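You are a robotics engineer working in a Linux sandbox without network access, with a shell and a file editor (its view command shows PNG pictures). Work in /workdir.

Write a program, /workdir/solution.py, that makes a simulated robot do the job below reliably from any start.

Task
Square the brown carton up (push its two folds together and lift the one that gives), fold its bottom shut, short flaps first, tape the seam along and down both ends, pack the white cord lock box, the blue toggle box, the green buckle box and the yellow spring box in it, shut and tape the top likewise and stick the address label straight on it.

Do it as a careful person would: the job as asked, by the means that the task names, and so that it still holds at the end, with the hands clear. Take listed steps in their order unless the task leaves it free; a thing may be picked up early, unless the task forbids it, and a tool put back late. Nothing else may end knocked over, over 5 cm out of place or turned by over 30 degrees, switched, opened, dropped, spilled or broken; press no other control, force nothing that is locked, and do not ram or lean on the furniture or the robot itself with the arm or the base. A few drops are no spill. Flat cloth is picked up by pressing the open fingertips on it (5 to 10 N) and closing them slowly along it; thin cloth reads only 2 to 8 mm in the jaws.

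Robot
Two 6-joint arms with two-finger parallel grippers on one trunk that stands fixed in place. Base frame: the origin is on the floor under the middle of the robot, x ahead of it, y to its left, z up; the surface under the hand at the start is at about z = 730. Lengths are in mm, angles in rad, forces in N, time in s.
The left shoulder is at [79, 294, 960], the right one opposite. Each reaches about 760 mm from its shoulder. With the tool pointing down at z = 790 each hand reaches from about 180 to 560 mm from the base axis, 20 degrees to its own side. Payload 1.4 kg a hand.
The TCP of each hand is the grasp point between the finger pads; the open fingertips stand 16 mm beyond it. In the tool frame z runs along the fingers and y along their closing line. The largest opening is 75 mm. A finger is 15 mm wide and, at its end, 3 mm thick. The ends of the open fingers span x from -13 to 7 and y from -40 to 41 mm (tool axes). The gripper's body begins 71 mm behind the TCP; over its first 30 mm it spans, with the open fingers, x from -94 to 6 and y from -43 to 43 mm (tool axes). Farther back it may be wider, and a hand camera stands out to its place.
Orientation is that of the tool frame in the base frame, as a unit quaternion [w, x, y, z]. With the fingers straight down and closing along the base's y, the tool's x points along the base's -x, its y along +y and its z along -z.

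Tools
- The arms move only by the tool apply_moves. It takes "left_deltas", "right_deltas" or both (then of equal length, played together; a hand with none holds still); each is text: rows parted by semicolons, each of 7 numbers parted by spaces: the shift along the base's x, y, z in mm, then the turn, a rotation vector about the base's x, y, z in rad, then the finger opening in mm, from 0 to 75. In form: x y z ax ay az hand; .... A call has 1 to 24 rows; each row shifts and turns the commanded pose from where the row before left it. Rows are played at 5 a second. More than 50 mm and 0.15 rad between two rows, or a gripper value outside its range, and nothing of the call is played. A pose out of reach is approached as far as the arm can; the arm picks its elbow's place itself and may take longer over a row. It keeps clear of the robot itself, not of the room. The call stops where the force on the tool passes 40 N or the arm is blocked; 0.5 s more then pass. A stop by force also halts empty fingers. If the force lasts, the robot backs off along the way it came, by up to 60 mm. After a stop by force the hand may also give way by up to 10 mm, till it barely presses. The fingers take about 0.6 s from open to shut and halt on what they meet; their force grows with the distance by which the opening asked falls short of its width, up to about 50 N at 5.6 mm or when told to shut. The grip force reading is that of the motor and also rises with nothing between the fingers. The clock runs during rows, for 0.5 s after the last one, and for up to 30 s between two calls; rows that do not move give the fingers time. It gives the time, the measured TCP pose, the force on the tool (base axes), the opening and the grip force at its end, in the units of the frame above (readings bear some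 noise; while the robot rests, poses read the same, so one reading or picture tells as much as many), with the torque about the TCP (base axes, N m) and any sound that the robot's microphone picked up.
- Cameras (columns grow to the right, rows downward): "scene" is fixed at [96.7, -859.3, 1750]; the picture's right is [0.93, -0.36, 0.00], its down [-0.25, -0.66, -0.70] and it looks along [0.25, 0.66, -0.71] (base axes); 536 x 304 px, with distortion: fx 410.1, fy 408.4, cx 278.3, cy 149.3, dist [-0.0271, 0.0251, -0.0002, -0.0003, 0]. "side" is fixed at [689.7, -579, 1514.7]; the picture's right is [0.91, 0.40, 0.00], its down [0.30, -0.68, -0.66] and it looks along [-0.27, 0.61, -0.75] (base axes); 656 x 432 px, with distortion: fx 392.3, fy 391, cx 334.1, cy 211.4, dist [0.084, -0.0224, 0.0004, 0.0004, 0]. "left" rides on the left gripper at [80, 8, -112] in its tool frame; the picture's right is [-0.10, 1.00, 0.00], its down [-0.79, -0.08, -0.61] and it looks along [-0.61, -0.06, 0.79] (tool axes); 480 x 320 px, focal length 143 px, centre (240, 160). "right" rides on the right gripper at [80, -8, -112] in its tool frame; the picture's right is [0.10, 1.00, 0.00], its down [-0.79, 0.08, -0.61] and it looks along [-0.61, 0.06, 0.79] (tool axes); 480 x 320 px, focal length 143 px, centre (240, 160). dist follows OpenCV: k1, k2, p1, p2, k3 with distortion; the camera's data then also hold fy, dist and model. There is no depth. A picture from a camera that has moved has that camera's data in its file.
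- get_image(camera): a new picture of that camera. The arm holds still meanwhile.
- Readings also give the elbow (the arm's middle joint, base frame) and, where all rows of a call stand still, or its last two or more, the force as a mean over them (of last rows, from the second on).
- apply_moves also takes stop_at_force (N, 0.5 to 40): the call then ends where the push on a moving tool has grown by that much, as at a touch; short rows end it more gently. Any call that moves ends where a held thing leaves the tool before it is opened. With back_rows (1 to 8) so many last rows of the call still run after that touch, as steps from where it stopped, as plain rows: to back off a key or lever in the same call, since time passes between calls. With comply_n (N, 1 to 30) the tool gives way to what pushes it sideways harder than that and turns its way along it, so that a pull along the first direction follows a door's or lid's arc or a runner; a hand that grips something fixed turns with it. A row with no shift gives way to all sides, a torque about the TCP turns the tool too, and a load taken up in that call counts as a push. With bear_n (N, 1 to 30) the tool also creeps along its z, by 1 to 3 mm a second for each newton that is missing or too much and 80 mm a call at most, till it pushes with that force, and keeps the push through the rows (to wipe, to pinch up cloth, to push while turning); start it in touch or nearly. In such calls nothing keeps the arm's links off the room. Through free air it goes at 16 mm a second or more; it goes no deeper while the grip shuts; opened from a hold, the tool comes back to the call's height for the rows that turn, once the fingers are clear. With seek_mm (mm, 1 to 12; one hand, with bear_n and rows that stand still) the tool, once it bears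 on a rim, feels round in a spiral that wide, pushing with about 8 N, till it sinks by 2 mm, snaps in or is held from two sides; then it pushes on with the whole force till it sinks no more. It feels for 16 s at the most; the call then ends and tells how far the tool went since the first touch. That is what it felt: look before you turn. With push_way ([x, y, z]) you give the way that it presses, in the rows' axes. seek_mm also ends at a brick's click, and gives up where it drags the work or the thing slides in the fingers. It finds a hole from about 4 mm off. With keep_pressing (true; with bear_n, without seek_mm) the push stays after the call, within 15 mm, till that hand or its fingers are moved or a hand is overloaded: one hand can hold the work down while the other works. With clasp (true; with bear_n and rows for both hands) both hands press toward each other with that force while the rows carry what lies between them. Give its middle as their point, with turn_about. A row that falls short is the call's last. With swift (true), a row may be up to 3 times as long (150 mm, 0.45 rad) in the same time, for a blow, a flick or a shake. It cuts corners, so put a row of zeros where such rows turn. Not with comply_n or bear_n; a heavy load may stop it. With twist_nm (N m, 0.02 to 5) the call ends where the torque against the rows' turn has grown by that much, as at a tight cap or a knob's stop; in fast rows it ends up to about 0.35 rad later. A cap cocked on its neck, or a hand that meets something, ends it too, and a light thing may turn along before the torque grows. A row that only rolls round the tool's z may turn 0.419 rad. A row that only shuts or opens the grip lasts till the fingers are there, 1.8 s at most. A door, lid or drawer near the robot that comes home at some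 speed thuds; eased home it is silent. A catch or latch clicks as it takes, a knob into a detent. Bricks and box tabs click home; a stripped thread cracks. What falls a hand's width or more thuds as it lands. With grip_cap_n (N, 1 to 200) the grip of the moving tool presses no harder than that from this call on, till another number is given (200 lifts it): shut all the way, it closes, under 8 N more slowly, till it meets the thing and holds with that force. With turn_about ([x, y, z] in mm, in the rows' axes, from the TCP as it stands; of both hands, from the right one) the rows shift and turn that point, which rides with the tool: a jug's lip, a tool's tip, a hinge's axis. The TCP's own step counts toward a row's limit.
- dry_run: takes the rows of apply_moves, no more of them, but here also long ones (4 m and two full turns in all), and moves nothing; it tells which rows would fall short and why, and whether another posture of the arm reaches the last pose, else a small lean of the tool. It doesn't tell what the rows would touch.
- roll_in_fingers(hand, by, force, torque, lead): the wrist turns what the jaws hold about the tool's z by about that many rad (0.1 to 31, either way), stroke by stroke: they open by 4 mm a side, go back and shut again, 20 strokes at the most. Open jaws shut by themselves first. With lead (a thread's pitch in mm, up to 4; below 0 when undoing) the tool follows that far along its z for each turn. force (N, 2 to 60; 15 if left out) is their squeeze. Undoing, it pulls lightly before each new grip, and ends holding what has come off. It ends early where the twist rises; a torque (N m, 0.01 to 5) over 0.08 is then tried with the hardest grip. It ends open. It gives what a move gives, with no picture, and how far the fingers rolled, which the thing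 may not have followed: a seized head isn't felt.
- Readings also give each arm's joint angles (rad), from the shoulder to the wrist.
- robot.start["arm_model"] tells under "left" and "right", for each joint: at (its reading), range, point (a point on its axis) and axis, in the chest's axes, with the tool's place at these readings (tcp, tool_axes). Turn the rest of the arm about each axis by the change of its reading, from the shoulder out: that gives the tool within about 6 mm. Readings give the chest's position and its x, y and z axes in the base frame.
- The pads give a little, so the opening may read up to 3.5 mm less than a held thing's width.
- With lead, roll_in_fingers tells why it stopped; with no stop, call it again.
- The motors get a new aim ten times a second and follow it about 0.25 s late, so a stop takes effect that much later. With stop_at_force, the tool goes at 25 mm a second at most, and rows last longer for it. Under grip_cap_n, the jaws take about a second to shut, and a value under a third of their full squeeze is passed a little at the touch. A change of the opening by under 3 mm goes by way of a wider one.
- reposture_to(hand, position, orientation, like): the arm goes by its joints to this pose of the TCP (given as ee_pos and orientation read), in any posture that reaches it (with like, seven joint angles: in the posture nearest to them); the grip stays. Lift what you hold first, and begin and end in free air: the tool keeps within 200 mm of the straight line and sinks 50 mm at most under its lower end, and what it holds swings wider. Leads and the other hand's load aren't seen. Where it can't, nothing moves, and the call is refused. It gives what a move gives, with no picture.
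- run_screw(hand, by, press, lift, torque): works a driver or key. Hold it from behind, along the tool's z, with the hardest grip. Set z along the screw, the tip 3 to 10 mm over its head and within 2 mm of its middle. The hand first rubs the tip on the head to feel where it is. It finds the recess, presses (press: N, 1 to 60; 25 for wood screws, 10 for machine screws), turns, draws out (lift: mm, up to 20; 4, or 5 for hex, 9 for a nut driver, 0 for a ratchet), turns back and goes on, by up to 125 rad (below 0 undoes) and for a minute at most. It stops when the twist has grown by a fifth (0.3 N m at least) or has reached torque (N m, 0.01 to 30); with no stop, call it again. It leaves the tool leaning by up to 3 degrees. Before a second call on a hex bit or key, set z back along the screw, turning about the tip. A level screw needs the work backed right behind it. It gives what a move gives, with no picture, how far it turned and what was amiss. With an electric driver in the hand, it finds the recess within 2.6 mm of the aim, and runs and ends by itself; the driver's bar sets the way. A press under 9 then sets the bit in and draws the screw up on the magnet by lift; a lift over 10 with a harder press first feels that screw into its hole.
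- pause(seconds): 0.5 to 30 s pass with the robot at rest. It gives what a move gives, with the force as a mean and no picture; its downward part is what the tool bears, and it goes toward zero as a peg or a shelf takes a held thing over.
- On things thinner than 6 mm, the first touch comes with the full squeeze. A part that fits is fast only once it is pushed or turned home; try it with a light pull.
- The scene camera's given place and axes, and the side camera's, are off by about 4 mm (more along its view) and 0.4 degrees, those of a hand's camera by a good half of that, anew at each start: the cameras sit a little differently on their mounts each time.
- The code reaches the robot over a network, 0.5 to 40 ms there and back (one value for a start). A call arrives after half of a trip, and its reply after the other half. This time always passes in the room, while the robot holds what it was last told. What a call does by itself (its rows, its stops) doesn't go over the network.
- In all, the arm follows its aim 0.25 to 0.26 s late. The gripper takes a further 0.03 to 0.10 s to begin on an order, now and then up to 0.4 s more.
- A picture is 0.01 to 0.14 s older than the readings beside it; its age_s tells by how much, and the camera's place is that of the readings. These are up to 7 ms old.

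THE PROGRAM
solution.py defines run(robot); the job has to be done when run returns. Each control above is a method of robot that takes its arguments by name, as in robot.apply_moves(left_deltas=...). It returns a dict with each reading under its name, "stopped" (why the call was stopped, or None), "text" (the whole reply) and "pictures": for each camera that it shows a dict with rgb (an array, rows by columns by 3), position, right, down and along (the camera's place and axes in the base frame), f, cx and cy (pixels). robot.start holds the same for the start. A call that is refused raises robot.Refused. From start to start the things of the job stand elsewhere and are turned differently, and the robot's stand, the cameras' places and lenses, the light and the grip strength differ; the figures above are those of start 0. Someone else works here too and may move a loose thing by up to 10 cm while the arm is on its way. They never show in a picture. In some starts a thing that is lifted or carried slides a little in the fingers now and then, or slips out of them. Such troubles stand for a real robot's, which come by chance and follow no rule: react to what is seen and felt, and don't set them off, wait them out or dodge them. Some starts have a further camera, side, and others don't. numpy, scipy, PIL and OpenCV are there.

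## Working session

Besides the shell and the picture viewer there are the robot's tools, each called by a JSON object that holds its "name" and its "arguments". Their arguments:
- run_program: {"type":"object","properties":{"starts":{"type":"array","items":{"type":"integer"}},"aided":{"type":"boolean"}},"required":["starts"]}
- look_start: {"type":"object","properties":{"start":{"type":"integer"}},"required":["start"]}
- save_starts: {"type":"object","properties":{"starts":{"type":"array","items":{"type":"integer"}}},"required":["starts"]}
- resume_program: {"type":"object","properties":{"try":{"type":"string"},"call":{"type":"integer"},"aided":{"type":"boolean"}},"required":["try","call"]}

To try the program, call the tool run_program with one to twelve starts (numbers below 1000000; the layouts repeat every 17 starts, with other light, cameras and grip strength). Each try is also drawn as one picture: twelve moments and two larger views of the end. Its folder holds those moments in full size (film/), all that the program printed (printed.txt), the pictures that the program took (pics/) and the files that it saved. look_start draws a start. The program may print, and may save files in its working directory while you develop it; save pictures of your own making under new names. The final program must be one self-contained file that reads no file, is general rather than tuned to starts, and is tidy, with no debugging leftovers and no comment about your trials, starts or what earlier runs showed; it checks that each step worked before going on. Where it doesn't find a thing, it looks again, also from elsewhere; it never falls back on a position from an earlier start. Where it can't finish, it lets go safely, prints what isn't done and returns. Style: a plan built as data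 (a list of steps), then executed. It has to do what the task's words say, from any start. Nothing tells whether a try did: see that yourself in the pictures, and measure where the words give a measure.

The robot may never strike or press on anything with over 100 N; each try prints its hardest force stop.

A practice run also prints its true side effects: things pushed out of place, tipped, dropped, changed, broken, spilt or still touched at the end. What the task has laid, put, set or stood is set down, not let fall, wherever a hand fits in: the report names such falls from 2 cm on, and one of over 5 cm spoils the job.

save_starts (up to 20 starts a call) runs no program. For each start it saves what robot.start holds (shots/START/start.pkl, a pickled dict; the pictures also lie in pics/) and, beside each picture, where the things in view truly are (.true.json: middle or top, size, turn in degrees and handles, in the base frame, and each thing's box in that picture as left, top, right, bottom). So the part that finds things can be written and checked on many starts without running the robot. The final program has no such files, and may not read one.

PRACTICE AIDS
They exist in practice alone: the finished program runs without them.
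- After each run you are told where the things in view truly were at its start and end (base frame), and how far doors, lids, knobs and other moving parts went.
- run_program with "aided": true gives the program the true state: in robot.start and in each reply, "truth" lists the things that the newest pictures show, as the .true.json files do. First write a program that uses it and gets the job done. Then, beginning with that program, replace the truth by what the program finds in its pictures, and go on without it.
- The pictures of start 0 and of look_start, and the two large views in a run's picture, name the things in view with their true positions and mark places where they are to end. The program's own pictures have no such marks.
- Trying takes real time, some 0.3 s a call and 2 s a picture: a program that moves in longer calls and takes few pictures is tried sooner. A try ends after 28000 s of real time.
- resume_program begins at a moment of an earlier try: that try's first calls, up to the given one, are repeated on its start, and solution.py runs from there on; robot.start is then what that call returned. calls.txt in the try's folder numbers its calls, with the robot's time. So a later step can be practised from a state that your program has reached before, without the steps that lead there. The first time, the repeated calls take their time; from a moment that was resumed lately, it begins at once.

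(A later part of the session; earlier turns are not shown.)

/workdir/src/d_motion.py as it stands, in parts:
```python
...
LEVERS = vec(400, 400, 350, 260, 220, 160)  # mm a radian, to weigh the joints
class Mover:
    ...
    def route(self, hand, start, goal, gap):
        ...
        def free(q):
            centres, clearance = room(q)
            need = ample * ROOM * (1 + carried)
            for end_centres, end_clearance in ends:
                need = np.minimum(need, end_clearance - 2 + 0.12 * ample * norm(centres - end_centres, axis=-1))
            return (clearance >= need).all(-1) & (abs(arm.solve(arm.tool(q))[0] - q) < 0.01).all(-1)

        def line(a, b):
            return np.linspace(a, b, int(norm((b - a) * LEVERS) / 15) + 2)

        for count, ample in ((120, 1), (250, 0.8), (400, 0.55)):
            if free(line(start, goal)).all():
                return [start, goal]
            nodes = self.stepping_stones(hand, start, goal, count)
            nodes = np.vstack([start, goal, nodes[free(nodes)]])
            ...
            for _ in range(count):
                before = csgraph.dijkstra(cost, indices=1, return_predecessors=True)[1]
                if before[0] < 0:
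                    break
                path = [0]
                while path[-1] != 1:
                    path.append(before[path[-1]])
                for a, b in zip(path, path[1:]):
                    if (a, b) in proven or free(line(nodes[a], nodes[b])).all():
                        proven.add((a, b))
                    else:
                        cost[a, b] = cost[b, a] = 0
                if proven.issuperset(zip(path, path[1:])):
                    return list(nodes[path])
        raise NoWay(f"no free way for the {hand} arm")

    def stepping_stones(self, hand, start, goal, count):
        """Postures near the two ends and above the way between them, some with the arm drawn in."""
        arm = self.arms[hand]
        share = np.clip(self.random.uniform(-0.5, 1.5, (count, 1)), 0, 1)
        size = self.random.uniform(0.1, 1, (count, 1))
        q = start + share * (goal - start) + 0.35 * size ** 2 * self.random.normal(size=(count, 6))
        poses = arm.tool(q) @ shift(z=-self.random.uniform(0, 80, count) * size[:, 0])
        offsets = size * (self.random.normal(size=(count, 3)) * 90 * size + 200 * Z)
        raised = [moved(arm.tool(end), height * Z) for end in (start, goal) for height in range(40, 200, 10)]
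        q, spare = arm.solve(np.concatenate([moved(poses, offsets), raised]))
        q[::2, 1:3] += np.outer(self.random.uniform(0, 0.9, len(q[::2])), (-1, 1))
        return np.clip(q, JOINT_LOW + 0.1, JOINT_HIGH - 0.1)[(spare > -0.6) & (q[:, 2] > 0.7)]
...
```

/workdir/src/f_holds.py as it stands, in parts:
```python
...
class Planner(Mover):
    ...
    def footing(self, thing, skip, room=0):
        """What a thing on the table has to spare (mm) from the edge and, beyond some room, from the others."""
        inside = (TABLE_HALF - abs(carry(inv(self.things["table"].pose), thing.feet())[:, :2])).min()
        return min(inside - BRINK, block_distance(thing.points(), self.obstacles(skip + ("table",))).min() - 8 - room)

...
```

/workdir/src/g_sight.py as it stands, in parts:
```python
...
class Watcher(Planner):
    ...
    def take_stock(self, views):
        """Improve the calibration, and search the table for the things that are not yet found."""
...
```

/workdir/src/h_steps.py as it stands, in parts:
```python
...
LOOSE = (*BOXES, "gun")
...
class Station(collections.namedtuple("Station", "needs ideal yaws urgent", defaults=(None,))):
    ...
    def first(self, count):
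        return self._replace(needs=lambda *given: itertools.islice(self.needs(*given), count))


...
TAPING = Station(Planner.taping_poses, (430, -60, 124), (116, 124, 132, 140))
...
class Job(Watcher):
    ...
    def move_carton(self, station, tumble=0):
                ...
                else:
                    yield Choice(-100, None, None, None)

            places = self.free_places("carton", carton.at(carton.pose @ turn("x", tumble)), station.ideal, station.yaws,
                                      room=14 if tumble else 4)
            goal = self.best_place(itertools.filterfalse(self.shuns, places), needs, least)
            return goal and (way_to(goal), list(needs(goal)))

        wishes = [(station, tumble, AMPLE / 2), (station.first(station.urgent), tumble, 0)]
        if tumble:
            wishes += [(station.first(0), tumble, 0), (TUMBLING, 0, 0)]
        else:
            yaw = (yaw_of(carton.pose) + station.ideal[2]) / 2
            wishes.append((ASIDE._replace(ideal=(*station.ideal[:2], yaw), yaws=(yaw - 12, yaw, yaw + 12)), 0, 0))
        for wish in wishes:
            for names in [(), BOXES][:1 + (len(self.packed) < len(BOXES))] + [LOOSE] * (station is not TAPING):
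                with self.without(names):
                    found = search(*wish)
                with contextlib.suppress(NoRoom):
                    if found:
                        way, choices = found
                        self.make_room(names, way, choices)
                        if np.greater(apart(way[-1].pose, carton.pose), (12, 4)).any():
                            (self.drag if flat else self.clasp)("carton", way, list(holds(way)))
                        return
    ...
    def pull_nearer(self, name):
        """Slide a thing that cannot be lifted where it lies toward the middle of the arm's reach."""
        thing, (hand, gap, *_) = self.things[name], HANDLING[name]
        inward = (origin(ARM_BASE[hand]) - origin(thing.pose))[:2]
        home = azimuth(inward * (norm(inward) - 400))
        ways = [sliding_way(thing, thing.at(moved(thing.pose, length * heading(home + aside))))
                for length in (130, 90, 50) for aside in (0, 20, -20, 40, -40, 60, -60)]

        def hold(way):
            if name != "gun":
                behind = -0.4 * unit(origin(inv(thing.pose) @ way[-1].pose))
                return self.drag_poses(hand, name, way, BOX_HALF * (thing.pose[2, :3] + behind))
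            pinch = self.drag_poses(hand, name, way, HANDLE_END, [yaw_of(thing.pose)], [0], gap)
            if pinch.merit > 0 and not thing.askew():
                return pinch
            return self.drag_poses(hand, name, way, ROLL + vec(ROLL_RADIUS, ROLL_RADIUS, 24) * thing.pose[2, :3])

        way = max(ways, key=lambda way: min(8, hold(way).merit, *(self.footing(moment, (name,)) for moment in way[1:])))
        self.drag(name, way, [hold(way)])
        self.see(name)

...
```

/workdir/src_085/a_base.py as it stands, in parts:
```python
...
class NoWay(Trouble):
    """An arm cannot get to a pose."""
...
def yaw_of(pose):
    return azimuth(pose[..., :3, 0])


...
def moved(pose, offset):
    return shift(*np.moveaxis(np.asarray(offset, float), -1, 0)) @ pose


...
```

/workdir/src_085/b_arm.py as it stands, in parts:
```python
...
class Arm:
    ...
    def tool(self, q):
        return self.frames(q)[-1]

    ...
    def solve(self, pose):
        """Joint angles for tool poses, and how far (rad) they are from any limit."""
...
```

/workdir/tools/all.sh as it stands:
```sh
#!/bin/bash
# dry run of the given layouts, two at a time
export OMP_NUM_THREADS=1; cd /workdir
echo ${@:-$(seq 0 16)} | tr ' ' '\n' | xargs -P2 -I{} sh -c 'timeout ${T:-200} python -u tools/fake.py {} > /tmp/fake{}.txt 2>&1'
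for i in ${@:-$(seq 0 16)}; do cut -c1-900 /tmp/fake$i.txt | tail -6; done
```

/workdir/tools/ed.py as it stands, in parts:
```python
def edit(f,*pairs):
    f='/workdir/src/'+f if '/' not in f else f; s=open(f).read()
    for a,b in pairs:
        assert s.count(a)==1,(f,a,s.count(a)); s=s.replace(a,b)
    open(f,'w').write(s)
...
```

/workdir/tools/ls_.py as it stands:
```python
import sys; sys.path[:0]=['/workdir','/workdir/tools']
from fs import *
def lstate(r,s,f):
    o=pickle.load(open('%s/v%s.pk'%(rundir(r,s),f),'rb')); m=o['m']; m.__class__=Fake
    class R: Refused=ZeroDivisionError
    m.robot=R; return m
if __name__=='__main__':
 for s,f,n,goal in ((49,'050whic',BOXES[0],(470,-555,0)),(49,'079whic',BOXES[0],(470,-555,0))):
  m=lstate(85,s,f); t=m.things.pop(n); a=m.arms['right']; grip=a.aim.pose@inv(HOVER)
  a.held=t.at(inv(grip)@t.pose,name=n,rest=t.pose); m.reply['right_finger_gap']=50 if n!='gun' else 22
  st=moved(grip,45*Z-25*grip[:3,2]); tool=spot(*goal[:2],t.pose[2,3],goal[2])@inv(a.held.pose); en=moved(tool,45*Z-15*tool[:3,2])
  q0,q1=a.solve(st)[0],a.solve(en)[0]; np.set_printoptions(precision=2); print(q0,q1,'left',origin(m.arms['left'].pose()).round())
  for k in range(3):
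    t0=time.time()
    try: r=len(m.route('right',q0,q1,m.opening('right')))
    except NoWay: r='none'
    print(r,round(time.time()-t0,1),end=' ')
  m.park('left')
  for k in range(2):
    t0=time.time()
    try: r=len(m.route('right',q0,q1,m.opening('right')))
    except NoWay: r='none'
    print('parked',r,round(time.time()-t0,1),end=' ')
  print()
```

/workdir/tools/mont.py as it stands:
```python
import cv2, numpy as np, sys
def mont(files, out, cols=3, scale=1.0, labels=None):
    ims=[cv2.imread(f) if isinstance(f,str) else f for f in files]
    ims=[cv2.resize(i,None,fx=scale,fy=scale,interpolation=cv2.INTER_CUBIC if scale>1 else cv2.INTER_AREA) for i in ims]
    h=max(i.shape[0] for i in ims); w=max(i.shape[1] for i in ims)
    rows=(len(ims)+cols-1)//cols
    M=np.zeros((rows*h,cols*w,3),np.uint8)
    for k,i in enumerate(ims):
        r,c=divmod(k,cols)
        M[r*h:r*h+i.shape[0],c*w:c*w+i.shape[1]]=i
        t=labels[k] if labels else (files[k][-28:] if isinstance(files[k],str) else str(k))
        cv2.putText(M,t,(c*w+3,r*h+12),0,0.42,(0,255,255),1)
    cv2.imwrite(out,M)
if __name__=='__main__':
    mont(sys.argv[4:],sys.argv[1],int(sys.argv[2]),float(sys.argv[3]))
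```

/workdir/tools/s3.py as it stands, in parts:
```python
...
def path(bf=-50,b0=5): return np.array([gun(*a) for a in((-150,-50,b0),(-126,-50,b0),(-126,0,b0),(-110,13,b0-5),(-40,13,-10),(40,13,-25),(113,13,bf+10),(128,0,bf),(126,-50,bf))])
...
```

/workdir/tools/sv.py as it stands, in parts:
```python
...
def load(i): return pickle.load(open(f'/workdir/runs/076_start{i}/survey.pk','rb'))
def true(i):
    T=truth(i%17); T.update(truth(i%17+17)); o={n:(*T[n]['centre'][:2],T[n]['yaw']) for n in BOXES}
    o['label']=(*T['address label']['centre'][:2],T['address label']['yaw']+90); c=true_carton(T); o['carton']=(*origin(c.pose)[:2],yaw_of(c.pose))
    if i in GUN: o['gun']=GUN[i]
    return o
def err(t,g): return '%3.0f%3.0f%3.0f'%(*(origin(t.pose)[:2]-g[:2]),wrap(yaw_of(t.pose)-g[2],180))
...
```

```bash
cd /workdir && cat > /tmp/e.py <<'EOF'
import sys; sys.path.insert(0,'/workdir/tools')
from ed import edit
edit('d_motion.py',
('''        def line(a, b):
            return np.linspace(a, b, int(norm((b - a) * LEVERS) / 15) + 2)

        for count, ample in ((120, 1), (250, 0.8), (400, 0.55)):
            if free(line(start, goal)).all():
                return [start, goal]
''','''        def passable(*path):
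            return all(free(np.linspace(a, b, int(norm((b - a) * LEVERS) / 15) + 2)).all() for a, b in zip(path, path[1:]))

        for count, ample in ((120, 1), (250, 0.8), (400, 0.55)):
            if passable(start, goal):
                return [start, goal]
'''),
('''free(line(nodes[a], nodes[b])).all():''','''passable(nodes[a], nodes[b]):'''),
('''                    return list(nodes[path])
        raise NoWay(f"no free way for the {hand} arm")
''','''                    return list(nodes[path])
            for out, back in itertools.product(*([way for way in self.retreats(hand, end) if passable(*way)]
                                                 for end in (start, goal))):
                if passable(out[-1], back[-1]):
                    return out + back[::-1]
        raise NoWay(f"no free way for the {hand} arm")

    def retreats(self, hand, q):
        """Ways from a posture straight up, and then inward."""
        arm = self.arms[hand]
        for height, inward in itertools.product((130, 80, 190), (0.3, 0.6, 0.9)):
            raised = arm.solve(moved(arm.tool(q), height * Z))[0]
            yield [q, *np.clip([raised, raised + inward * vec(0, -1, 1, 0, 0, 0)], JOINT_LOW + 0.1, JOINT_HIGH - 0.1)]
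'''))
edit('h_steps.py',
('''            for names in [(), BOXES][:1 + (len(self.packed) < len(BOXES))] + [LOOSE] * (station is not TAPING):
''','''            for names in clearings:
'''),
('''        wishes = [(station, tumble, AMPLE / 2), (station.first(station.urgent), tumble, 0)]
''','''        clearings = [()] + [BOXES] * (len(self.packed) < len(BOXES)) + [LOOSE] * (station is not TAPING or self.whim > 0)
        wishes = [(station, tumble, AMPLE / 2), (station.first(station.urgent), tumble, 0)]
'''),
('''        way = max(ways, key=lambda way: min(8, hold(way).merit, *(self.footing(moment, (name,)) for moment in way[1:])))
''','''        def worth(way):
            room = [self.footing(moment, (name,)) for moment in way[1:]]
            return min(8, hold(way).merit, *room) + min(room[-1], 40) / 10

        way = max(ways, key=worth)
'''))
EOF
python /tmp/e.py; export OMP_NUM_THREADS=1; (timeout 100 python -u tools/ls_.py 2>&1 | tail -8) & (timeout 100 python -u - <<'EOF' 2>&1 | tail
import sys; sys.path[:0]=['/workdir','/workdir/tools']
from sv import *
for i in (0,5,15):
    m,V=load(i); G=true(i); t0=time.time()
    for n in (16,):
        m.take_stock(V[:n])
        print(i,n,'|'.join(err(m.things[k],G[k]) if k in m.things else '    -    ' for k in G),'%.0fs'%(time.time()-t0), yaw_of(m.things['carton'].pose))
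EOF
); wait
```

```text
0 16   4  2 -0|  5  4  0|  5  3  0|  7  3  1|  8 -1 -0|  5 -0  0|  8 -1  0 8s 109.10754123857728
5 16   7  0 -0|  8  1  0|  8 -0 -0| 10  1  1| 11 -4  0|  7 -2 -0|  8 -3 -1 8s 131.71130807719084
15 16   0  1  0| -0  1 -1| -0  1 -0| -1  1  0|    -    |  1 -0  0 7s 44.12948395322897
[0.75 0.88 1.2  0.78 1.77 0.58] [-0.6   0.76  1.44  0.65  1.39 -0.57] left [279. 320. 979.]
6 3.7 6 3.6 6 3.7 parked 6 3.7 parked 6 3.1 
[0.76 0.87 1.21 0.78 1.77 0.58] [-0.6   0.76  1.44  0.65  1.39 -0.57] left [282. 321. 979.]
6 3.2 6 3.3 6 3.6 parked 6 3.5 parked 6 3.4 
```

```bash
cd /workdir && T=200 tools/all.sh 15 0 5 8; tools/lh 85 66 0 400 | head -60
```

```text
LAYOUT 15: [0] whi>470,-555/0 blu>530,195/-24 gre>590,-30/0 drag-car>390,-45/89 {1: 12s} >400,-55/85 [5] gun>240,-660/-4 {7: 11s} >430,-60/124 >400,-45/52 >410,-89/-44 [10] >425,-20/89 >425,-20/100 >375,-30/110 drag-whi>543,-447/0 (merit -221) drag-whi>543,-447/0 (merit -221) blu>500,194/-25 drag-whi>543,-447/0 (merit -221) drag-whi>543,-447/0 (merit -221) drag-gre>547,-3/0 drag-gre>507,120/0 gre>470,150/0 {14: 13s} [15] drag-whi>543,-447/0 (merit -221) drag-whi>543,-447/0 (merit -221) drag-yel>548,154/87 yel>470,150/0 {15: 16s} drag-whi>543,-447/0 (merit -221) drag-whi>543,-447/0 (merit -221)pack box 4 of 4: no box can be taken
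 >374,15/90 drag-whi>543,-447/0 (merit -221) drag-whi>543,-447/0 (merit -221) whi>290,-195/100 {16: 43s} [20] >430,-60/116 >460,-45/52 >440,0/-37 >430,15/100 [25] gun>120,-560/-25 cpu 145 sim 1342
LAYOUT 0: [0] whi>380,420/0 gre>320,330/25 drag-car>390,-44/90 >370,35/100 [5] gun>390,-389/75 >430,-59/123 >460,0/45 >440,-45/-44 [10] >425,-19/89 >425,-20/90 >405,60/100 [15] yel>380,329/0 [20] >430,-59/124 >460,-45/52 >470,-45/-44 gun>329,-480/54 >430,60/89 {24: 14s} [25] gun>391,-348/14 cpu 54 sim 1092
LAYOUT 5: [0] drag-car>390,-90/100 >430,-100/85 [5] gun>419,-435/75 >459,-60/116 >460,0/45 >469,-44/-52 [10] >424,-19/90 >455,-20/90 >435,15/100 [15] drag-gre>524,241/33 gre>410,375/0 yel>410,330/0 [20] >460,-59/116 >460,0/45 >469,-44/-52 >460,60/79 [25] gun>534,-372/-7 cpu 46 sim 1087
LAYOUT 8: [0] drag-car>390,-89/80 >369,34/100 [5] gun>360,-389/75 >429,-60/124 >460,-45/45 >470,-45/-52 [10] >425,-20/90 >425,25/90 >405,60/100 [15] gre>380,374/0 (merit 1) yel>320,240/75 [20] >430,-14/132 >459,-45/52 >470,-45/-44 {22: 21s} [25] gun>483,-436/1 cpu 65 sim 1058
== 0 find the things #0 0s
#79 TROUBLE find the things: not found: label
#156 TROUBLE find the things: not found: gun, label
#239 TROUBLE find the things: not found: label
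#325 TROUBLE find the things: not found: label
 !! 330 right hand out of reach, approached as far as the arm can: row 18 (row 18: the arm would meet the robot's body; short by 3.0 mm and 0.07 rad)
== 1 open the flat carton #376 942s
#376 sc 31/0 s 274,-204/44 sk-88 lies err [1 0 0] 0.0 sk-88
#376 see white 48/5 ls 454,38/8 err [1 2 0] 0.4
#383 TROUBLE open the flat carton: the white cord lock box has moved
#393 sc 86/3 lrs 273,-203/44 sk-88 lies err [1 1 0] 0.4 sk-88
#393 see white 72/0 lrs 465,-21/9 err [0 2 0] 0.4
```

```bash
cd /workdir && cat tools/ends.py; python tools/ends.py 85; ls runs/085_start37 | head -20; cat solution.py; cat dev.py | head -150
```

```text
"""ends.py run: the last look at the label in each start"""
import sys,re; sys.path[:0]=['/workdir','/workdir/tools']
from dev import *
from mont import mont
ims=[];L=[]
for d in sorted(glob.glob('runs/%03d_start*'%int(sys.argv[1]))):
    F=sorted(glob.glob(d+'/v*stus.pk'),key=lambda f:int(re.findall(r'v(\d+)',f)[-1]))
    if not F: continue
    s=int(d.split('start')[1]); o=look(sys.argv[1],s,os.path.basename(F[-1])[1:-3]); c=o['m'].things['carton']
    v=[v for v in o['views'] if 'scene' in v.file][-1]; v.scr=[]
    ims.append(zoom(v,[],origin(c.pose),160,0,300)); L.append(str(s))
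mont(ims,'/workdir/v/m.png',4,1.0,L)
calls.txt
film
film.png
log.txt
pics
printed.txt
solution.py
step00.pk
step01.pk
step02.pk
step03.pk
step04.pk
step05.pk
step06.pk
step07.pk
step08.pk
step09.pk
step10.pk
step11.pk
step12.pk
import sys; sys.path.insert(0,'/workdir')
from dev import *
def run(robot):
    drive(robot,troubles=14,minutes=68,snap=('failed',))
"""development harness: loads src/*.py into one namespace, counts calls, saves/resumes state"""
import glob,pickle,sys,time,types,os
sys.path[:0]=['/workdir','/workdir/tools']
S=types.ModuleType('core'); sys.modules['core']=S
for f in sorted(glob.glob(os.environ.get('SRC','/workdir/src')+'/*.py')): exec(compile(open(f).read(),f,'exec'),S.__dict__)
from core import *
import lib0
Thing.core=Thing.falls=(); Thing.shaken=False; Mover.slipped=None; Mover.sounds=[]
np.set_printoptions(precision=1,suppress=True,linewidth=200)
def log(*a):
    with open('log.txt','a') as f: print(*a,file=f)
class Tap:
    def __init__(s,r,n=0): s.r=r; s.n=n; s.start=r.start; s.Refused=r.Refused; s.truth=r.start.get('truth',[]); s.pics=0; s.t0=time.time(); s.limit=1e9
    def __getattr__(s,k):
        f=getattr(s.r,k)
        def g(**kw):
            if time.time()-s.t0>s.limit: raise Quit('time')
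            try: r=f(**kw)
            except s.Refused as e: log('  !! refused',s.n,k,str(e)[:200]); raise
            s.n+=1
            if k=='get_image': s.truth=r.get('truth',[]); s.pics+=1
            else:
                for l in r['text'].split('\n'):
                    if l and not l.startswith(('left_','right_','chest','t:')) and 'joints allow' not in l and 'stops so far' not in l: log('  !!',s.n,l[:200])
            return r
        return g
class Quit(BaseException): pass
def TT(m): return {t['name'].replace('brown carton ',''):t for t in m.robot.truth}
def true_carton(T):
    o,R,th,fl,e=lib0.carton_from_truth(T); P=np.eye(4); P[:3,:3]=R; P[:3,3]=o+R@vec(-75*cos(th),1.75+75*sin(th),0)
    c=Carton(P,th-90); c.flaps=np.array([[fl.get(k+e,np.nan) for k in 'lbrf'] for e in 'tb'])
    if R[2,2]<-.7: c.pose=P@turn('x',180); c.skew=-c.skew; c.flaps=c.flaps[::-1][:,[0,3,2,1]]
    if abs(R[2,2])>.7 and c.pose[1,0]<0: c.pose=c.pose@turn('z',180); c.flaps=np.roll(c.flaps,2,1)
    return c
def rundir(run,start): return '/workdir/runs/%03d_start%d'%(int(run),int(start))
def slim(v):
    w=copy.copy(v); w.lens={k:x for k,x in v.lens.items() if k!='rgb'}; w.rgb=w.colours=None; w.png=cv2.imencode('.png',np.ascontiguousarray(v.lens['rgb'],np.uint8))[1]; return w
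def fat(w,d):
    pass
    w.lens['rgb']=cv2.imdecode(w.png,1) if hasattr(w,'png') else cv2.imread(picfile(d,int(w.file[:3])))[:,:,::-1].copy(); w.rgb=cv2.GaussianBlur(w.lens['rgb'],(0,0),.7); w.colours=w.sort_colours(); return w
def dump(m,file,**more):
    w=copy.copy(m); w.robot=None; w.views={}; w.seen=set(); w.reply={k:v for k,v in m.reply.items() if k not in('arm_model','truth')}
    pickle.dump(dict(m=w,truth=m.robot.truth,n=m.robot.n,**more),open(file,'wb'))
def look(run,start,n):
    """a logged look: dict with m, views, name, sighting, truth"""
    d=rundir(run,start); o=pickle.load(open(sorted(glob.glob('%s/v%03d*.pk'%(d,int(n))))[0] if str(n).isdigit() else '%s/v%s.pk'%(d,n),'rb')); o['views']=[fat(v,d) for v in o['views']]; o['T']={t['name'].replace('brown carton ',''):t for t in o['truth']}; return o
PP=lambda t:'%.0f,%.0f/%.0f'%(*origin(t.pose)[:2],yaw_of(t.pose))
def cstr(c): return PP(c)+' sk%.0f %s'%(c.skew,c.flaps[0].round())+(' tilt %.0f'%np.degrees(np.arccos(min(1,c.pose[2,2]))) if .05<c.pose[2,2]<.999 else ' lies'*bool(c.lies()))
def tcarton(m):
    try: return true_carton(TT(m))
    except Exception: return None
def gun_truth(m):
    g=TT(m).get('red tape gun'); a=m.arms['right']
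    if not g or not a.held or a.held.name!='gun': return None
    c,R=lib0.gun_from_truth(g,(a.pose()@a.held.pose)[:3,:3]); P=shift(*c); P[:3,:3]=R; return P
class Dev(Job):
    SNAP=()
    def view_of(m,name,picture):
        v=super().view_of(name,picture); v.file='%03d_%s'%(m.robot.n,name); return v
    def peek(m,note,name=None,s=None,views=None):
        head='#%d %.0fs %s'%(m.robot.n,m.reply['t'],note)
        if name is None:
            txt=' '.join('%s%s%s'%(h[0].upper(),-m.lag(h).round(),np.round(m.reply[h+'_wrist_force'])) for h in HANDS)
            if note in m.SNAP:
                m.robot.get_image(camera='side' if 'side' in m.cams else 'scene'); c=tcarton(m); txt+=' true '+cstr(c) if c else ''
                if c and (P:=gun_truth(m)) is not None: P=inv(c.pose)@P; txt+=' roller %s swing %.0f axis %s'%((point_of(P,*ROLLER)-TOP*Z).round(),np.degrees(np.arcsin(-P[0,0])),(P[:3,2]*57.3).round())
            return log(head,txt)
        dump(m,'v%03d%s.pk'%(m.robot.n,name[:3]+note[0]),views=[slim(v) for v in views],name=name,sighting=s)
        if note=='tape': return log(head,(s*10).round())
        t=TT(m).get({'gun':'red tape gun','label':'address label','stuck label':'address label'}.get(getattr(s.thing,'name',name),getattr(s.thing,'name',name)))
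        txt='%s %d/%d d%.1f %s '%(name.split()[0],s.found,s.missed,s.doubt,''.join(v.file.split('_')[1][0] for v in views))
        if name=='carton':
            c=tcarton(m); txt+=cstr(s.thing)
            if c: txt+=' err %s %.1f sk%.0f fl%s'%((origin(s.thing.pose)-origin(c.pose)).round(),wrap(yaw_of(s.thing.pose)-yaw_of(c.pose),180),c.skew,c.flaps[0].round())+(' TILT' if .05<c.pose[2,2]<.999 else '')
        else:
            txt+=PP(s.thing)
            if t: txt+=' err %s %.1f'%((origin(s.thing.pose)-t['centre']).round(),wrap(yaw_of(s.thing.pose)-t['yaw']-90*('label' in t['name']),180))+(' tilt %d'%t['tilt'] if t['tilt'] else '')
        log(head,txt)
    def restart(m,h):
        a=m.arms[h]
        if a.command is not None: log('  !! %d stop %s trail %.0fmm %.0fdeg F%s push %s'%(m.robot.n,h,*apart(a.command,m.read_pose(h)),np.round(m.reply[h+'_wrist_force']),a.aim.force.round()))
        super().restart(h)
    def recover(m):
        try: super().recover()
        except Exception: import traceback; log(traceback.format_exc()); raise
    def put(m,h,pose): log('#%d put'%m.robot.n,m.arms[h].held.name.split()[0],PP(m.arms[h].held.at(pose))); super().put(h,pose)
    def drag(m,n,way,c): log('#%d drag'%m.robot.n,n,PP(way[-1]),[round(x.merit) for x in c]); super().drag(n,way,c)
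    def clasp(m,n,way,c): log('#%d clasp'%m.robot.n,PP(way[-1]),[round(x.merit) for x in c]); super().clasp(n,way,c)
def drive(robot,last=99,troubles=3,minutes=60,resume=None,snap=(),first=None):
    """run the plan with logging; resume=(run,start,step)"""
    cv2.setNumThreads(1); Dev.SNAP=snap; k0=0; count=[0]
    if resume:
        o=pickle.load(open('%s/step%02d.pk'%(rundir(*resume[:2]),resume[2]),'rb')); m=o['m']; m.robot=Tap(robot,o['n']); k0=resume[2]
    else: m=Dev(Tap(robot)); m.cams=list(robot.start['pictures'])
    m.robot.limit=minutes*60
    def say(*a):
        if sys.exc_info()[0] and not issubclass(sys.exc_info()[0],Trouble): import traceback; log(traceback.format_exc())
        log('#%d TROUBLE'%m.robot.n,*a); count[0]+=1
        if count[0]>=troubles: raise Quit('troubles')
    S.print=say
    try:
        if first: first(m)
        for k in range(k0,min(last+1,len(PLAN))):
            log('== %d %s #%d %.0fs real %.0f cpu %.0f'%(k,PLAN[k].what,m.robot.n,m.reply['t'],time.time()-m.robot.t0,time.process_time())); dump(m,'step%02d.pk'%k)
            if not perform(m,PLAN[k]): raise Quit('failed')
        k+=1; dump(m,'step%02d.pk'%k); end='done'
    except Quit as e: end=str(e)
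    except Exception:
        import traceback; log(traceback.format_exc()); end=traceback.format_exc()[-300:]
    txt='END step %d %s #%d sim %.0f real %.0f cpu %.0f pics %d'%(k,end,m.robot.n,m.reply['t'],time.time()-m.robot.t0,time.process_time(),m.robot.pics); log(txt); print(txt)

def cam_pose(p):
    P=shift(*p['position']); P[:3,:3]=np.c_[p['right'],p['down'],p['along']]; return P
COL=np.array([(140,170,200),(170,130,80),(230,140,20),(255,0,0),(255,255,0),(0,200,0),(0,0,255),(255,255,255),(150,150,150),(30,30,30),(150,80,90)],np.uint8)
def draw(v,things,s=1.0,classes=False,reach=3):
    im=cv2.resize((COL[v.colours] if classes else v.lens['rgb'])[:,:,::-1],None,fx=s,fy=s,interpolation=cv2.INTER_CUBIC).copy()
    cv2.drawContours(im,cv2.findContours(cv2.resize(np.isfinite(v.screen).astype(np.uint8),im.shape[1::-1],interpolation=0),cv2.RETR_LIST,cv2.CHAIN_APPROX_NONE)[0],-1,(255,0,255),1)
    for t in things:
        for col,bl in t.looks():
            E=edge_points(bl)[:,0]; mm=v.match(col,bl,getattr(v,'scr',[])+t.solid().blocks(),[],reach); v.rim=mm.expected
            for u in v.project(E[getattr(v,'rim',slice(None))]): cv2.circle(im,tuple(((u+.5)*s-.5).round().astype(int).tolist()),1,(0,0,255),-1)
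            for u in v.project(E[mm.index]): cv2.circle(im,tuple(((u+.5)*s-.5).round().astype(int).tolist()),1,(0,255,0),-1)
    return im[::-1,::-1].copy() if v.camera.arm else im
def zoom(v,things,centre,half,classes=False,size=300,reach=3):
    c=v.project(np.array([centre],float))[0]; r=max(12,half*v.focal[0]/((centre-origin(v.pose))@v.pose[:3,2])); s=size/2/r
    im=draw(v,things,s,classes,reach)
    if v.camera.arm: im=im[::-1,::-1]
    im[[0,-1]]=im[:,[0,-1]]=0; im=cv2.getRectSubPix(np.ascontiguousarray(im),(size,size),tuple(((c+.5)*s).tolist()))
    return im[::-1,::-1].copy() if v.camera.arm else im
def picfile(d,n):
    """the runner's file of the picture taken by call n"""
    calls=[int(l.split()[0]) for l in open(d+'/calls.txt') if 'get_image' in l]; F=sorted((f for f in glob.glob(d+'/pics/*.png') if not os.path.basename(f).startswith('000')),key=lambda f:int(os.path.basename(f).split('_')[0]))
    return F[calls.index(n)-len(calls)]
```

View /workdir/v/m.png

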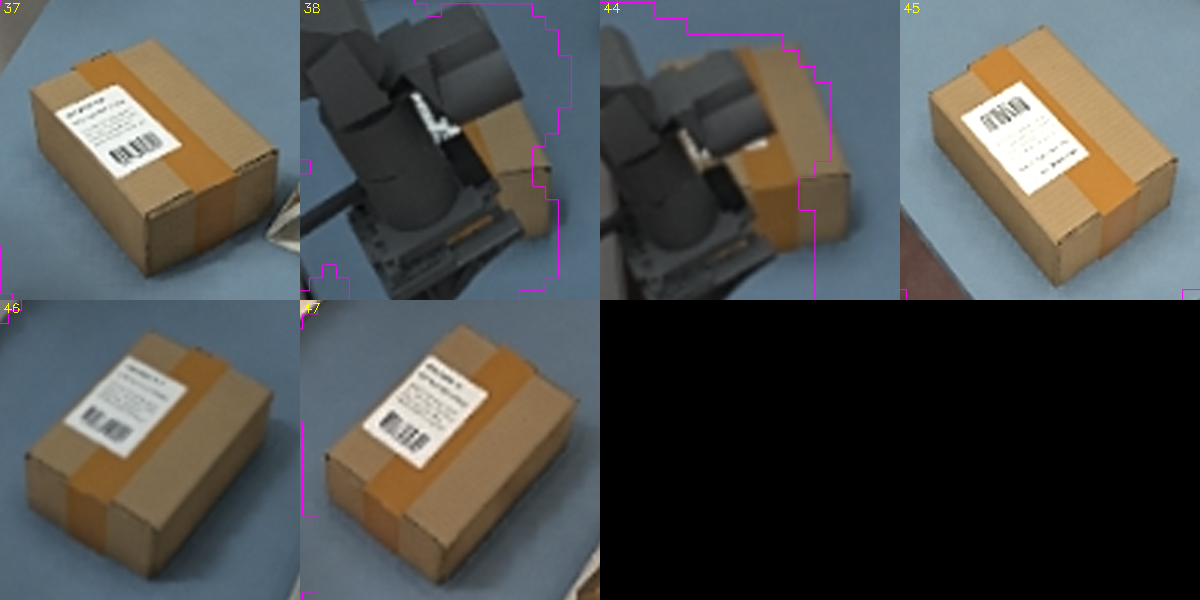

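View /workdir/runs/085_start37/film.png

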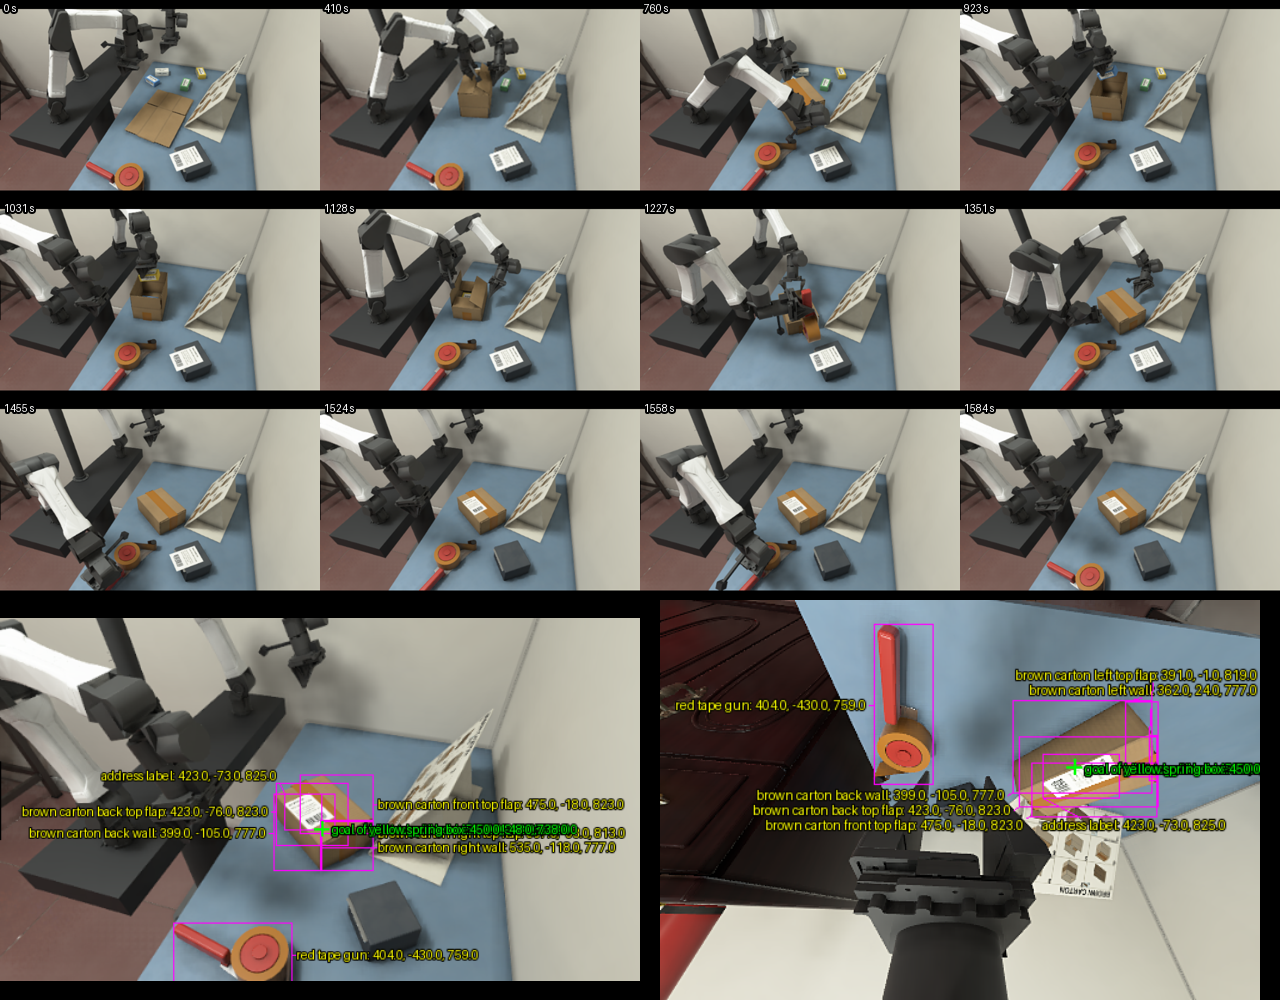

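```bash
cd /workdir && rm -rf src_086 && cp -r src src_086 && sed -i 's/minutes=68/minutes=62/' /tmp/driver.py && cp /tmp/driver.py solution.py && cat solution.py
```

```text
import sys; sys.path.insert(0,'/workdir')
from dev import *
def run(robot):
    drive(robot,troubles=14,minutes=62,snap=('failed',))
```

{"name": "run_program", "arguments": {"starts": [50,51,52,54,55,56,57,58,59,60,61,65], "aided": true}}

```text
start 50: the program ran to its end; ended at 1761 s after 1037 calls; force stops 0; side effects: none; picture: runs/086_start50/film.png
truly, at the start (base frame, mm): white cord lock box middle [316.0, 262.0, 748.0], turned -95.0 degrees; brown carton inside top [366.0, -13.0, 808.0], turned -67.0 degrees; blue toggle box middle [673.0, 347.0, 748.0], turned 12.0 degrees; green buckle box middle [608.0, 132.0, 748.0], turned -152.0 degrees; yellow spring box middle [426.0, 333.0, 748.0], turned 42.0 degrees; address label middle [705.0, -303.0, 805.0], turned -72.0 degrees; brown carton front bottom flap middle [325.0, -31.0, 732.0], turned to 0.0 degrees (shut 90.0, open 0.0); brown carton back bottom flap middle [384.0, -169.0, 741.0], turned to 0.0 degrees (shut 90.0, open 0.0); brown carton left bottom flap middle [315.0, 3.0, 738.0], turned to 0.0 degrees (shut 90.0, open 0.0); brown carton right bottom flap middle [401.0, -199.0, 734.0], turned to -0.0 degrees (shut 90.0, open 0.0); brown carton back wall middle [461.0, -136.0, 741.0], turned to 178.0 degrees (shut 90.0, open 0.0); brown carton left wall middle [388.0, 35.0, 738.0], turned to 2.0 degrees (shut 90.0, open 0.0); brown carton right wall middle [475.0, -168.0, 734.0], turned to 2.0 degrees (shut 90.0, open 0.0); brown carton front top flap middle [479.0, 35.0, 732.0], turned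 to 0.0 degrees (shut 90.0, open 0.0); brown carton back top flap middle [538.0, -103.0, 741.0], turned to 0.0 degrees (shut 90.0, open 0.0); brown carton left top flap middle [462.0, 66.0, 738.0], turned to 0.0 degrees (shut 90.0, open 0.0)
truly, at the end (base frame, mm): white cord lock box middle [448.0, 108.0, 755.0], turned -6.0 degrees; brown carton inside top [434.0, 57.0, 738.0], turned -91.0 degrees; blue toggle box middle [434.0, 45.0, 751.0], turned 179.0 degrees; green buckle box middle [435.0, 121.0, 791.0], turned 0.0 degrees; yellow spring box middle [433.0, 54.0, 789.0], turned 179.0 degrees; address label middle [400.0, 49.0, 825.0], turned -1.0 degrees; brown carton left top flap middle [436.0, 129.0, 819.0], turned to 89.9 degrees (shut 90.0, open 0.0); brown carton left wall middle [436.0, 167.0, 777.0], turned to 88.6 degrees (shut 90.0, open 0.0); red tape gun middle [481.0, -342.0, 759.0], turned -1.0 degrees; brown carton back top flap middle [395.0, 54.0, 823.0], turned to 90.3 degrees (shut 90.0, open 0.0); brown carton back wall middle [357.0, 55.0, 777.0], turned to 91.4 degrees (shut 90.0, open 0.0); brown carton left bottom flap middle [436.0, 129.0, 735.0], turned to 89.7 degrees (shut 90.0, open 0.0); brown carton front top flap middle [473.0, 56.0, 823.0], turned to 90.1 degrees (shut 90.0, open 0.0); brown carton right wall middle [432.0, -57.0, 777.0], turned to 88.6 degrees (shut 90.0, open 0.0); brown carton back bottom flap middle [395.0, 54.0, 732.0], turned to 90.0 degrees (shut 90.0, open 0.0); brown carton right top flap middle [432.0, -19.0, 813.0], turned to 99.8 degrees (shut 90.0, open 0.0)
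truly, parts that move: brown carton front bottom flap turns from 90 (shut) to 0 (open) degrees: 0 at the start, 0 to 90.9 on the way, 90 at the end; brown carton back bottom flap turns from 90 (shut) to 0 (open) degrees: 0 at the start, 0 to 90.7 on the way, 90 at the end; brown carton left bottom flap turns from 90 (shut) to 0 (open) degrees: 0 at the start, 0 to 163.6 on the way, 89.7 at the end; brown carton right bottom flap turns from 90 (shut) to 0 (open) degrees: -0 at the start, -0 to 163.5 on the way, 95.9 at the end; brown carton back wall turns from 90 (shut) to 0 (open) degrees: 178 at the start, 45 to 178 on the way, 91.4 at the end; brown carton left wall turns from 90 (shut) to 0 (open) degrees: 2 at the start, 2 to 135 on the way, 88.6 at the end; brown carton right wall turns from 90 (shut) to 0 (open) degrees: 2 at the start, 2 to 135 on the way, 88.6 at the end; brown carton front top flap turns from 90 (shut) to 0 (open) degrees: 0 at the start, -0.7 to 90.3 on the way, 90.1 at the end
END step 28 done #1037 sim 1761 real 2676 cpu 146 pics 332

start 51: the program ran to its end; ended at 2379 s after 1359 calls; force stops 0; side effects: pk gun is still touched; picture: runs/086_start51/film.png
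truly, at the start (base frame, mm): brown carton middle [360.0, -31.0, 732.0], turned -71.0 degrees; white cord lock box middle [332.0, 212.0, 748.0], turned 29.0 degrees; brown carton inside top [322.0, -44.0, 808.0], turned -71.0 degrees; blue toggle box middle [457.0, 361.0, 748.0], turned 37.0 degrees; green buckle box middle [471.0, 257.0, 748.0], turned 160.0 degrees; yellow spring box middle [592.0, 223.0, 748.0], turned 68.0 degrees; address label middle [638.0, -318.0, 805.0], turned -106.0 degrees; brown carton back bottom flap middle [329.0, -200.0, 741.0], turned to 0.0 degrees (shut 90.0, open 0.0); brown carton front bottom flap middle [280.0, -58.0, 732.0], turned to 0.0 degrees (shut 90.0, open 0.0); brown carton left bottom flap middle [273.0, -24.0, 738.0], turned to 0.0 degrees (shut 90.0, open 0.0); brown carton back wall middle [408.0, -173.0, 741.0], turned to 178.0 degrees (shut 90.0, open 0.0); brown carton left wall middle [348.0, 2.0, 738.0], turned to 2.0 degrees (shut 90.0, open 0.0); brown carton right bottom flap middle [344.0, -232.0, 734.0], turned to -0.0 degrees (shut 90.0, open 0.0); brown carton back top flap middle [488.0, -145.0, 741.0], turned to 0.0 degrees (shut 90.0, open 0.0); brown carton front top flap middle [439.0, -4.0, 732.0], turned to 0.0 degrees (shut 90.0, open 0.0); brown carton left top flap middle [424.0, 28.0, 738.0], turned to 0.0 degrees (shut 90.0, open 0.0)
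truly, at the end (base frame, mm): brown carton middle [506.0, 5.0, 777.0], turned -66.0 degrees; white cord lock box middle [426.0, 30.0, 755.0], turned -157.0 degrees; brown carton inside top [437.0, -27.0, 738.0], turned -66.0 degrees; address label middle [638.0, -318.0, 805.0], turned -106.0 degrees; red tape gun middle [522.0, -218.0, 991.0], turned 89.0 degrees; brown carton left top flap middle [406.0, 40.0, 819.0], turned to 89.9 degrees (shut 90.0, open 0.0); brown carton front top flap middle [472.0, -11.0, 823.0], turned to 90.3 degrees (shut 90.0, open 0.0); brown carton back top flap middle [401.0, -43.0, 823.0], turned to 90.2 degrees (shut 90.0, open 0.0); brown carton left wall middle [390.0, 75.0, 777.0], turned to 89.9 degrees (shut 90.0, open 0.0); brown carton back wall middle [367.0, -59.0, 777.0], turned to 90.1 degrees (shut 90.0, open 0.0); brown carton right top flap middle [467.0, -94.0, 813.0], turned to 99.1 degrees (shut 90.0, open 0.0); brown carton left bottom flap middle [406.0, 40.0, 735.0], turned to 89.7 degrees (shut 90.0, open 0.0); brown carton front bottom flap middle [472.0, -11.0, 732.0], turned to 90.0 degrees (shut 90.0, open 0.0); brown carton back bottom flap middle [401.0, -43.0, 732.0], turned to 90.0 degrees (shut 90.0, open 0.0); brown carton right bottom flap middle [467.0, -94.0, 740.0], turned to 96.0 degrees (shut 90.0, open 0.0); brown carton right wall middle [483.0, -129.0, 777.0], turned to 89.9 degrees (shut 90.0, open 0.0)
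truly, parts that move: brown carton back bottom flap turns from 90 (shut) to 0 (open) degrees: 0 at the start, -1.5 to 91 on the way, 90 at the end; brown carton front bottom flap turns from 90 (shut) to 0 (open) degrees: 0 at the start, -1.5 to 91 on the way, 90 at the end; brown carton left bottom flap turns from 90 (shut) to 0 (open) degrees: 0 at the start, 0 to 162.2 on the way, 89.7 at the end; brown carton back wall turns from 90 (shut) to 0 (open) degrees: 178 at the start, 45 to 178 on the way, 90.1 at the end; brown carton left wall turns from 90 (shut) to 0 (open) degrees: 2 at the start, 2 to 135 on the way, 89.9 at the end; brown carton right bottom flap turns from 90 (shut) to 0 (open) degrees: -0 at the start, -0 to 163.9 on the way, 96 at the end; brown carton back top flap turns from 90 (shut) to 0 (open) degrees: 0 at the start, -1.5 to 90.8 on the way, 90.2 at the end; brown carton front top flap turns from 90 (shut) to 0 (open) degrees: 0 at the start, -0.7 to 90.3 on the way, 90.3 at the end
END step 23 time #1359 sim 2379 real 3724 cpu 187 pics 367

start 52: the program ran to its end; ended at 1905 s after 1085 calls; force stops 0; side effects: none; picture: runs/086_start52/film.png
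truly, at the start (base frame, mm): white cord lock box middle [693.0, 300.0, 748.0], turned -23.0 degrees; brown carton inside top [458.0, 123.0, 808.0], turned -90.0 degrees; blue toggle box middle [652.0, 437.0, 748.0], turned -132.0 degrees; green buckle box middle [469.0, 429.0, 748.0], turned -12.0 degrees; yellow spring box middle [538.0, 504.0, 748.0], turned -176.0 degrees; address label middle [693.0, -257.0, 805.0], turned -90.0 degrees; brown carton back bottom flap middle [414.0, -27.0, 741.0], turned to 0.0 degrees (shut 90.0, open 0.0); brown carton right bottom flap middle [418.0, -62.0, 734.0], turned to -0.0 degrees (shut 90.0, open 0.0); brown carton left bottom flap middle [418.0, 158.0, 738.0], turned to 0.0 degrees (shut 90.0, open 0.0); brown carton front bottom flap middle [414.0, 123.0, 732.0], turned to 0.0 degrees (shut 90.0, open 0.0); brown carton back wall middle [498.0, -27.0, 741.0], turned to 178.0 degrees (shut 90.0, open 0.0); brown carton right wall middle [498.0, -62.0, 734.0], turned to 2.0 degrees (shut 90.0, open 0.0); brown carton left wall middle [498.0, 158.0, 738.0], turned to 2.0 degrees (shut 90.0, open 0.0); brown carton left top flap middle [578.0, 158.0, 738.0], turned to 0.0 degrees (shut 90.0, open 0.0); brown carton back top flap middle [582.0, -27.0, 741.0], turned to 0.0 degrees (shut 90.0, open 0.0); brown carton right top flap middle [578.0, -62.0, 734.0], turned to -0.0 degrees (shut 90.0, open 0.0)
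truly, at the end (base frame, mm): brown carton middle [512.0, 47.0, 777.0], turned -98.0 degrees; white cord lock box middle [446.0, 109.0, 755.0], turned 172.0 degrees; brown carton inside top [436.0, 58.0, 738.0], turned -98.0 degrees; blue toggle box middle [450.0, 43.0, 753.0], turned -8.0 degrees; green buckle box middle [450.0, 118.0, 791.0], turned 170.0 degrees; yellow spring box middle [454.0, 57.0, 788.0], turned -9.0 degrees; address label middle [405.0, 64.0, 826.0], turned -8.0 degrees; brown carton left top flap middle [447.0, 129.0, 819.0], turned to 90.0 degrees (shut 90.0, open 0.0); brown carton left wall middle [452.0, 167.0, 777.0], turned to 88.5 degrees (shut 90.0, open 0.0); brown carton back top flap middle [398.0, 60.0, 823.0], turned to 90.3 degrees (shut 90.0, open 0.0); brown carton back wall middle [360.0, 66.0, 777.0], turned to 91.5 degrees (shut 90.0, open 0.0); red tape gun middle [523.0, -356.0, 759.0], turned 0.0 degrees; brown carton left bottom flap middle [447.0, 129.0, 735.0], turned to 89.7 degrees (shut 90.0, open 0.0); brown carton right wall middle [420.0, -54.0, 777.0], turned to 88.5 degrees (shut 90.0, open 0.0); brown carton front top flap middle [475.0, 53.0, 823.0], turned to 90.1 degrees (shut 90.0, open 0.0); brown carton right top flap middle [425.0, -17.0, 813.0], turned to 99.2 degrees (shut 90.0, open 0.0)
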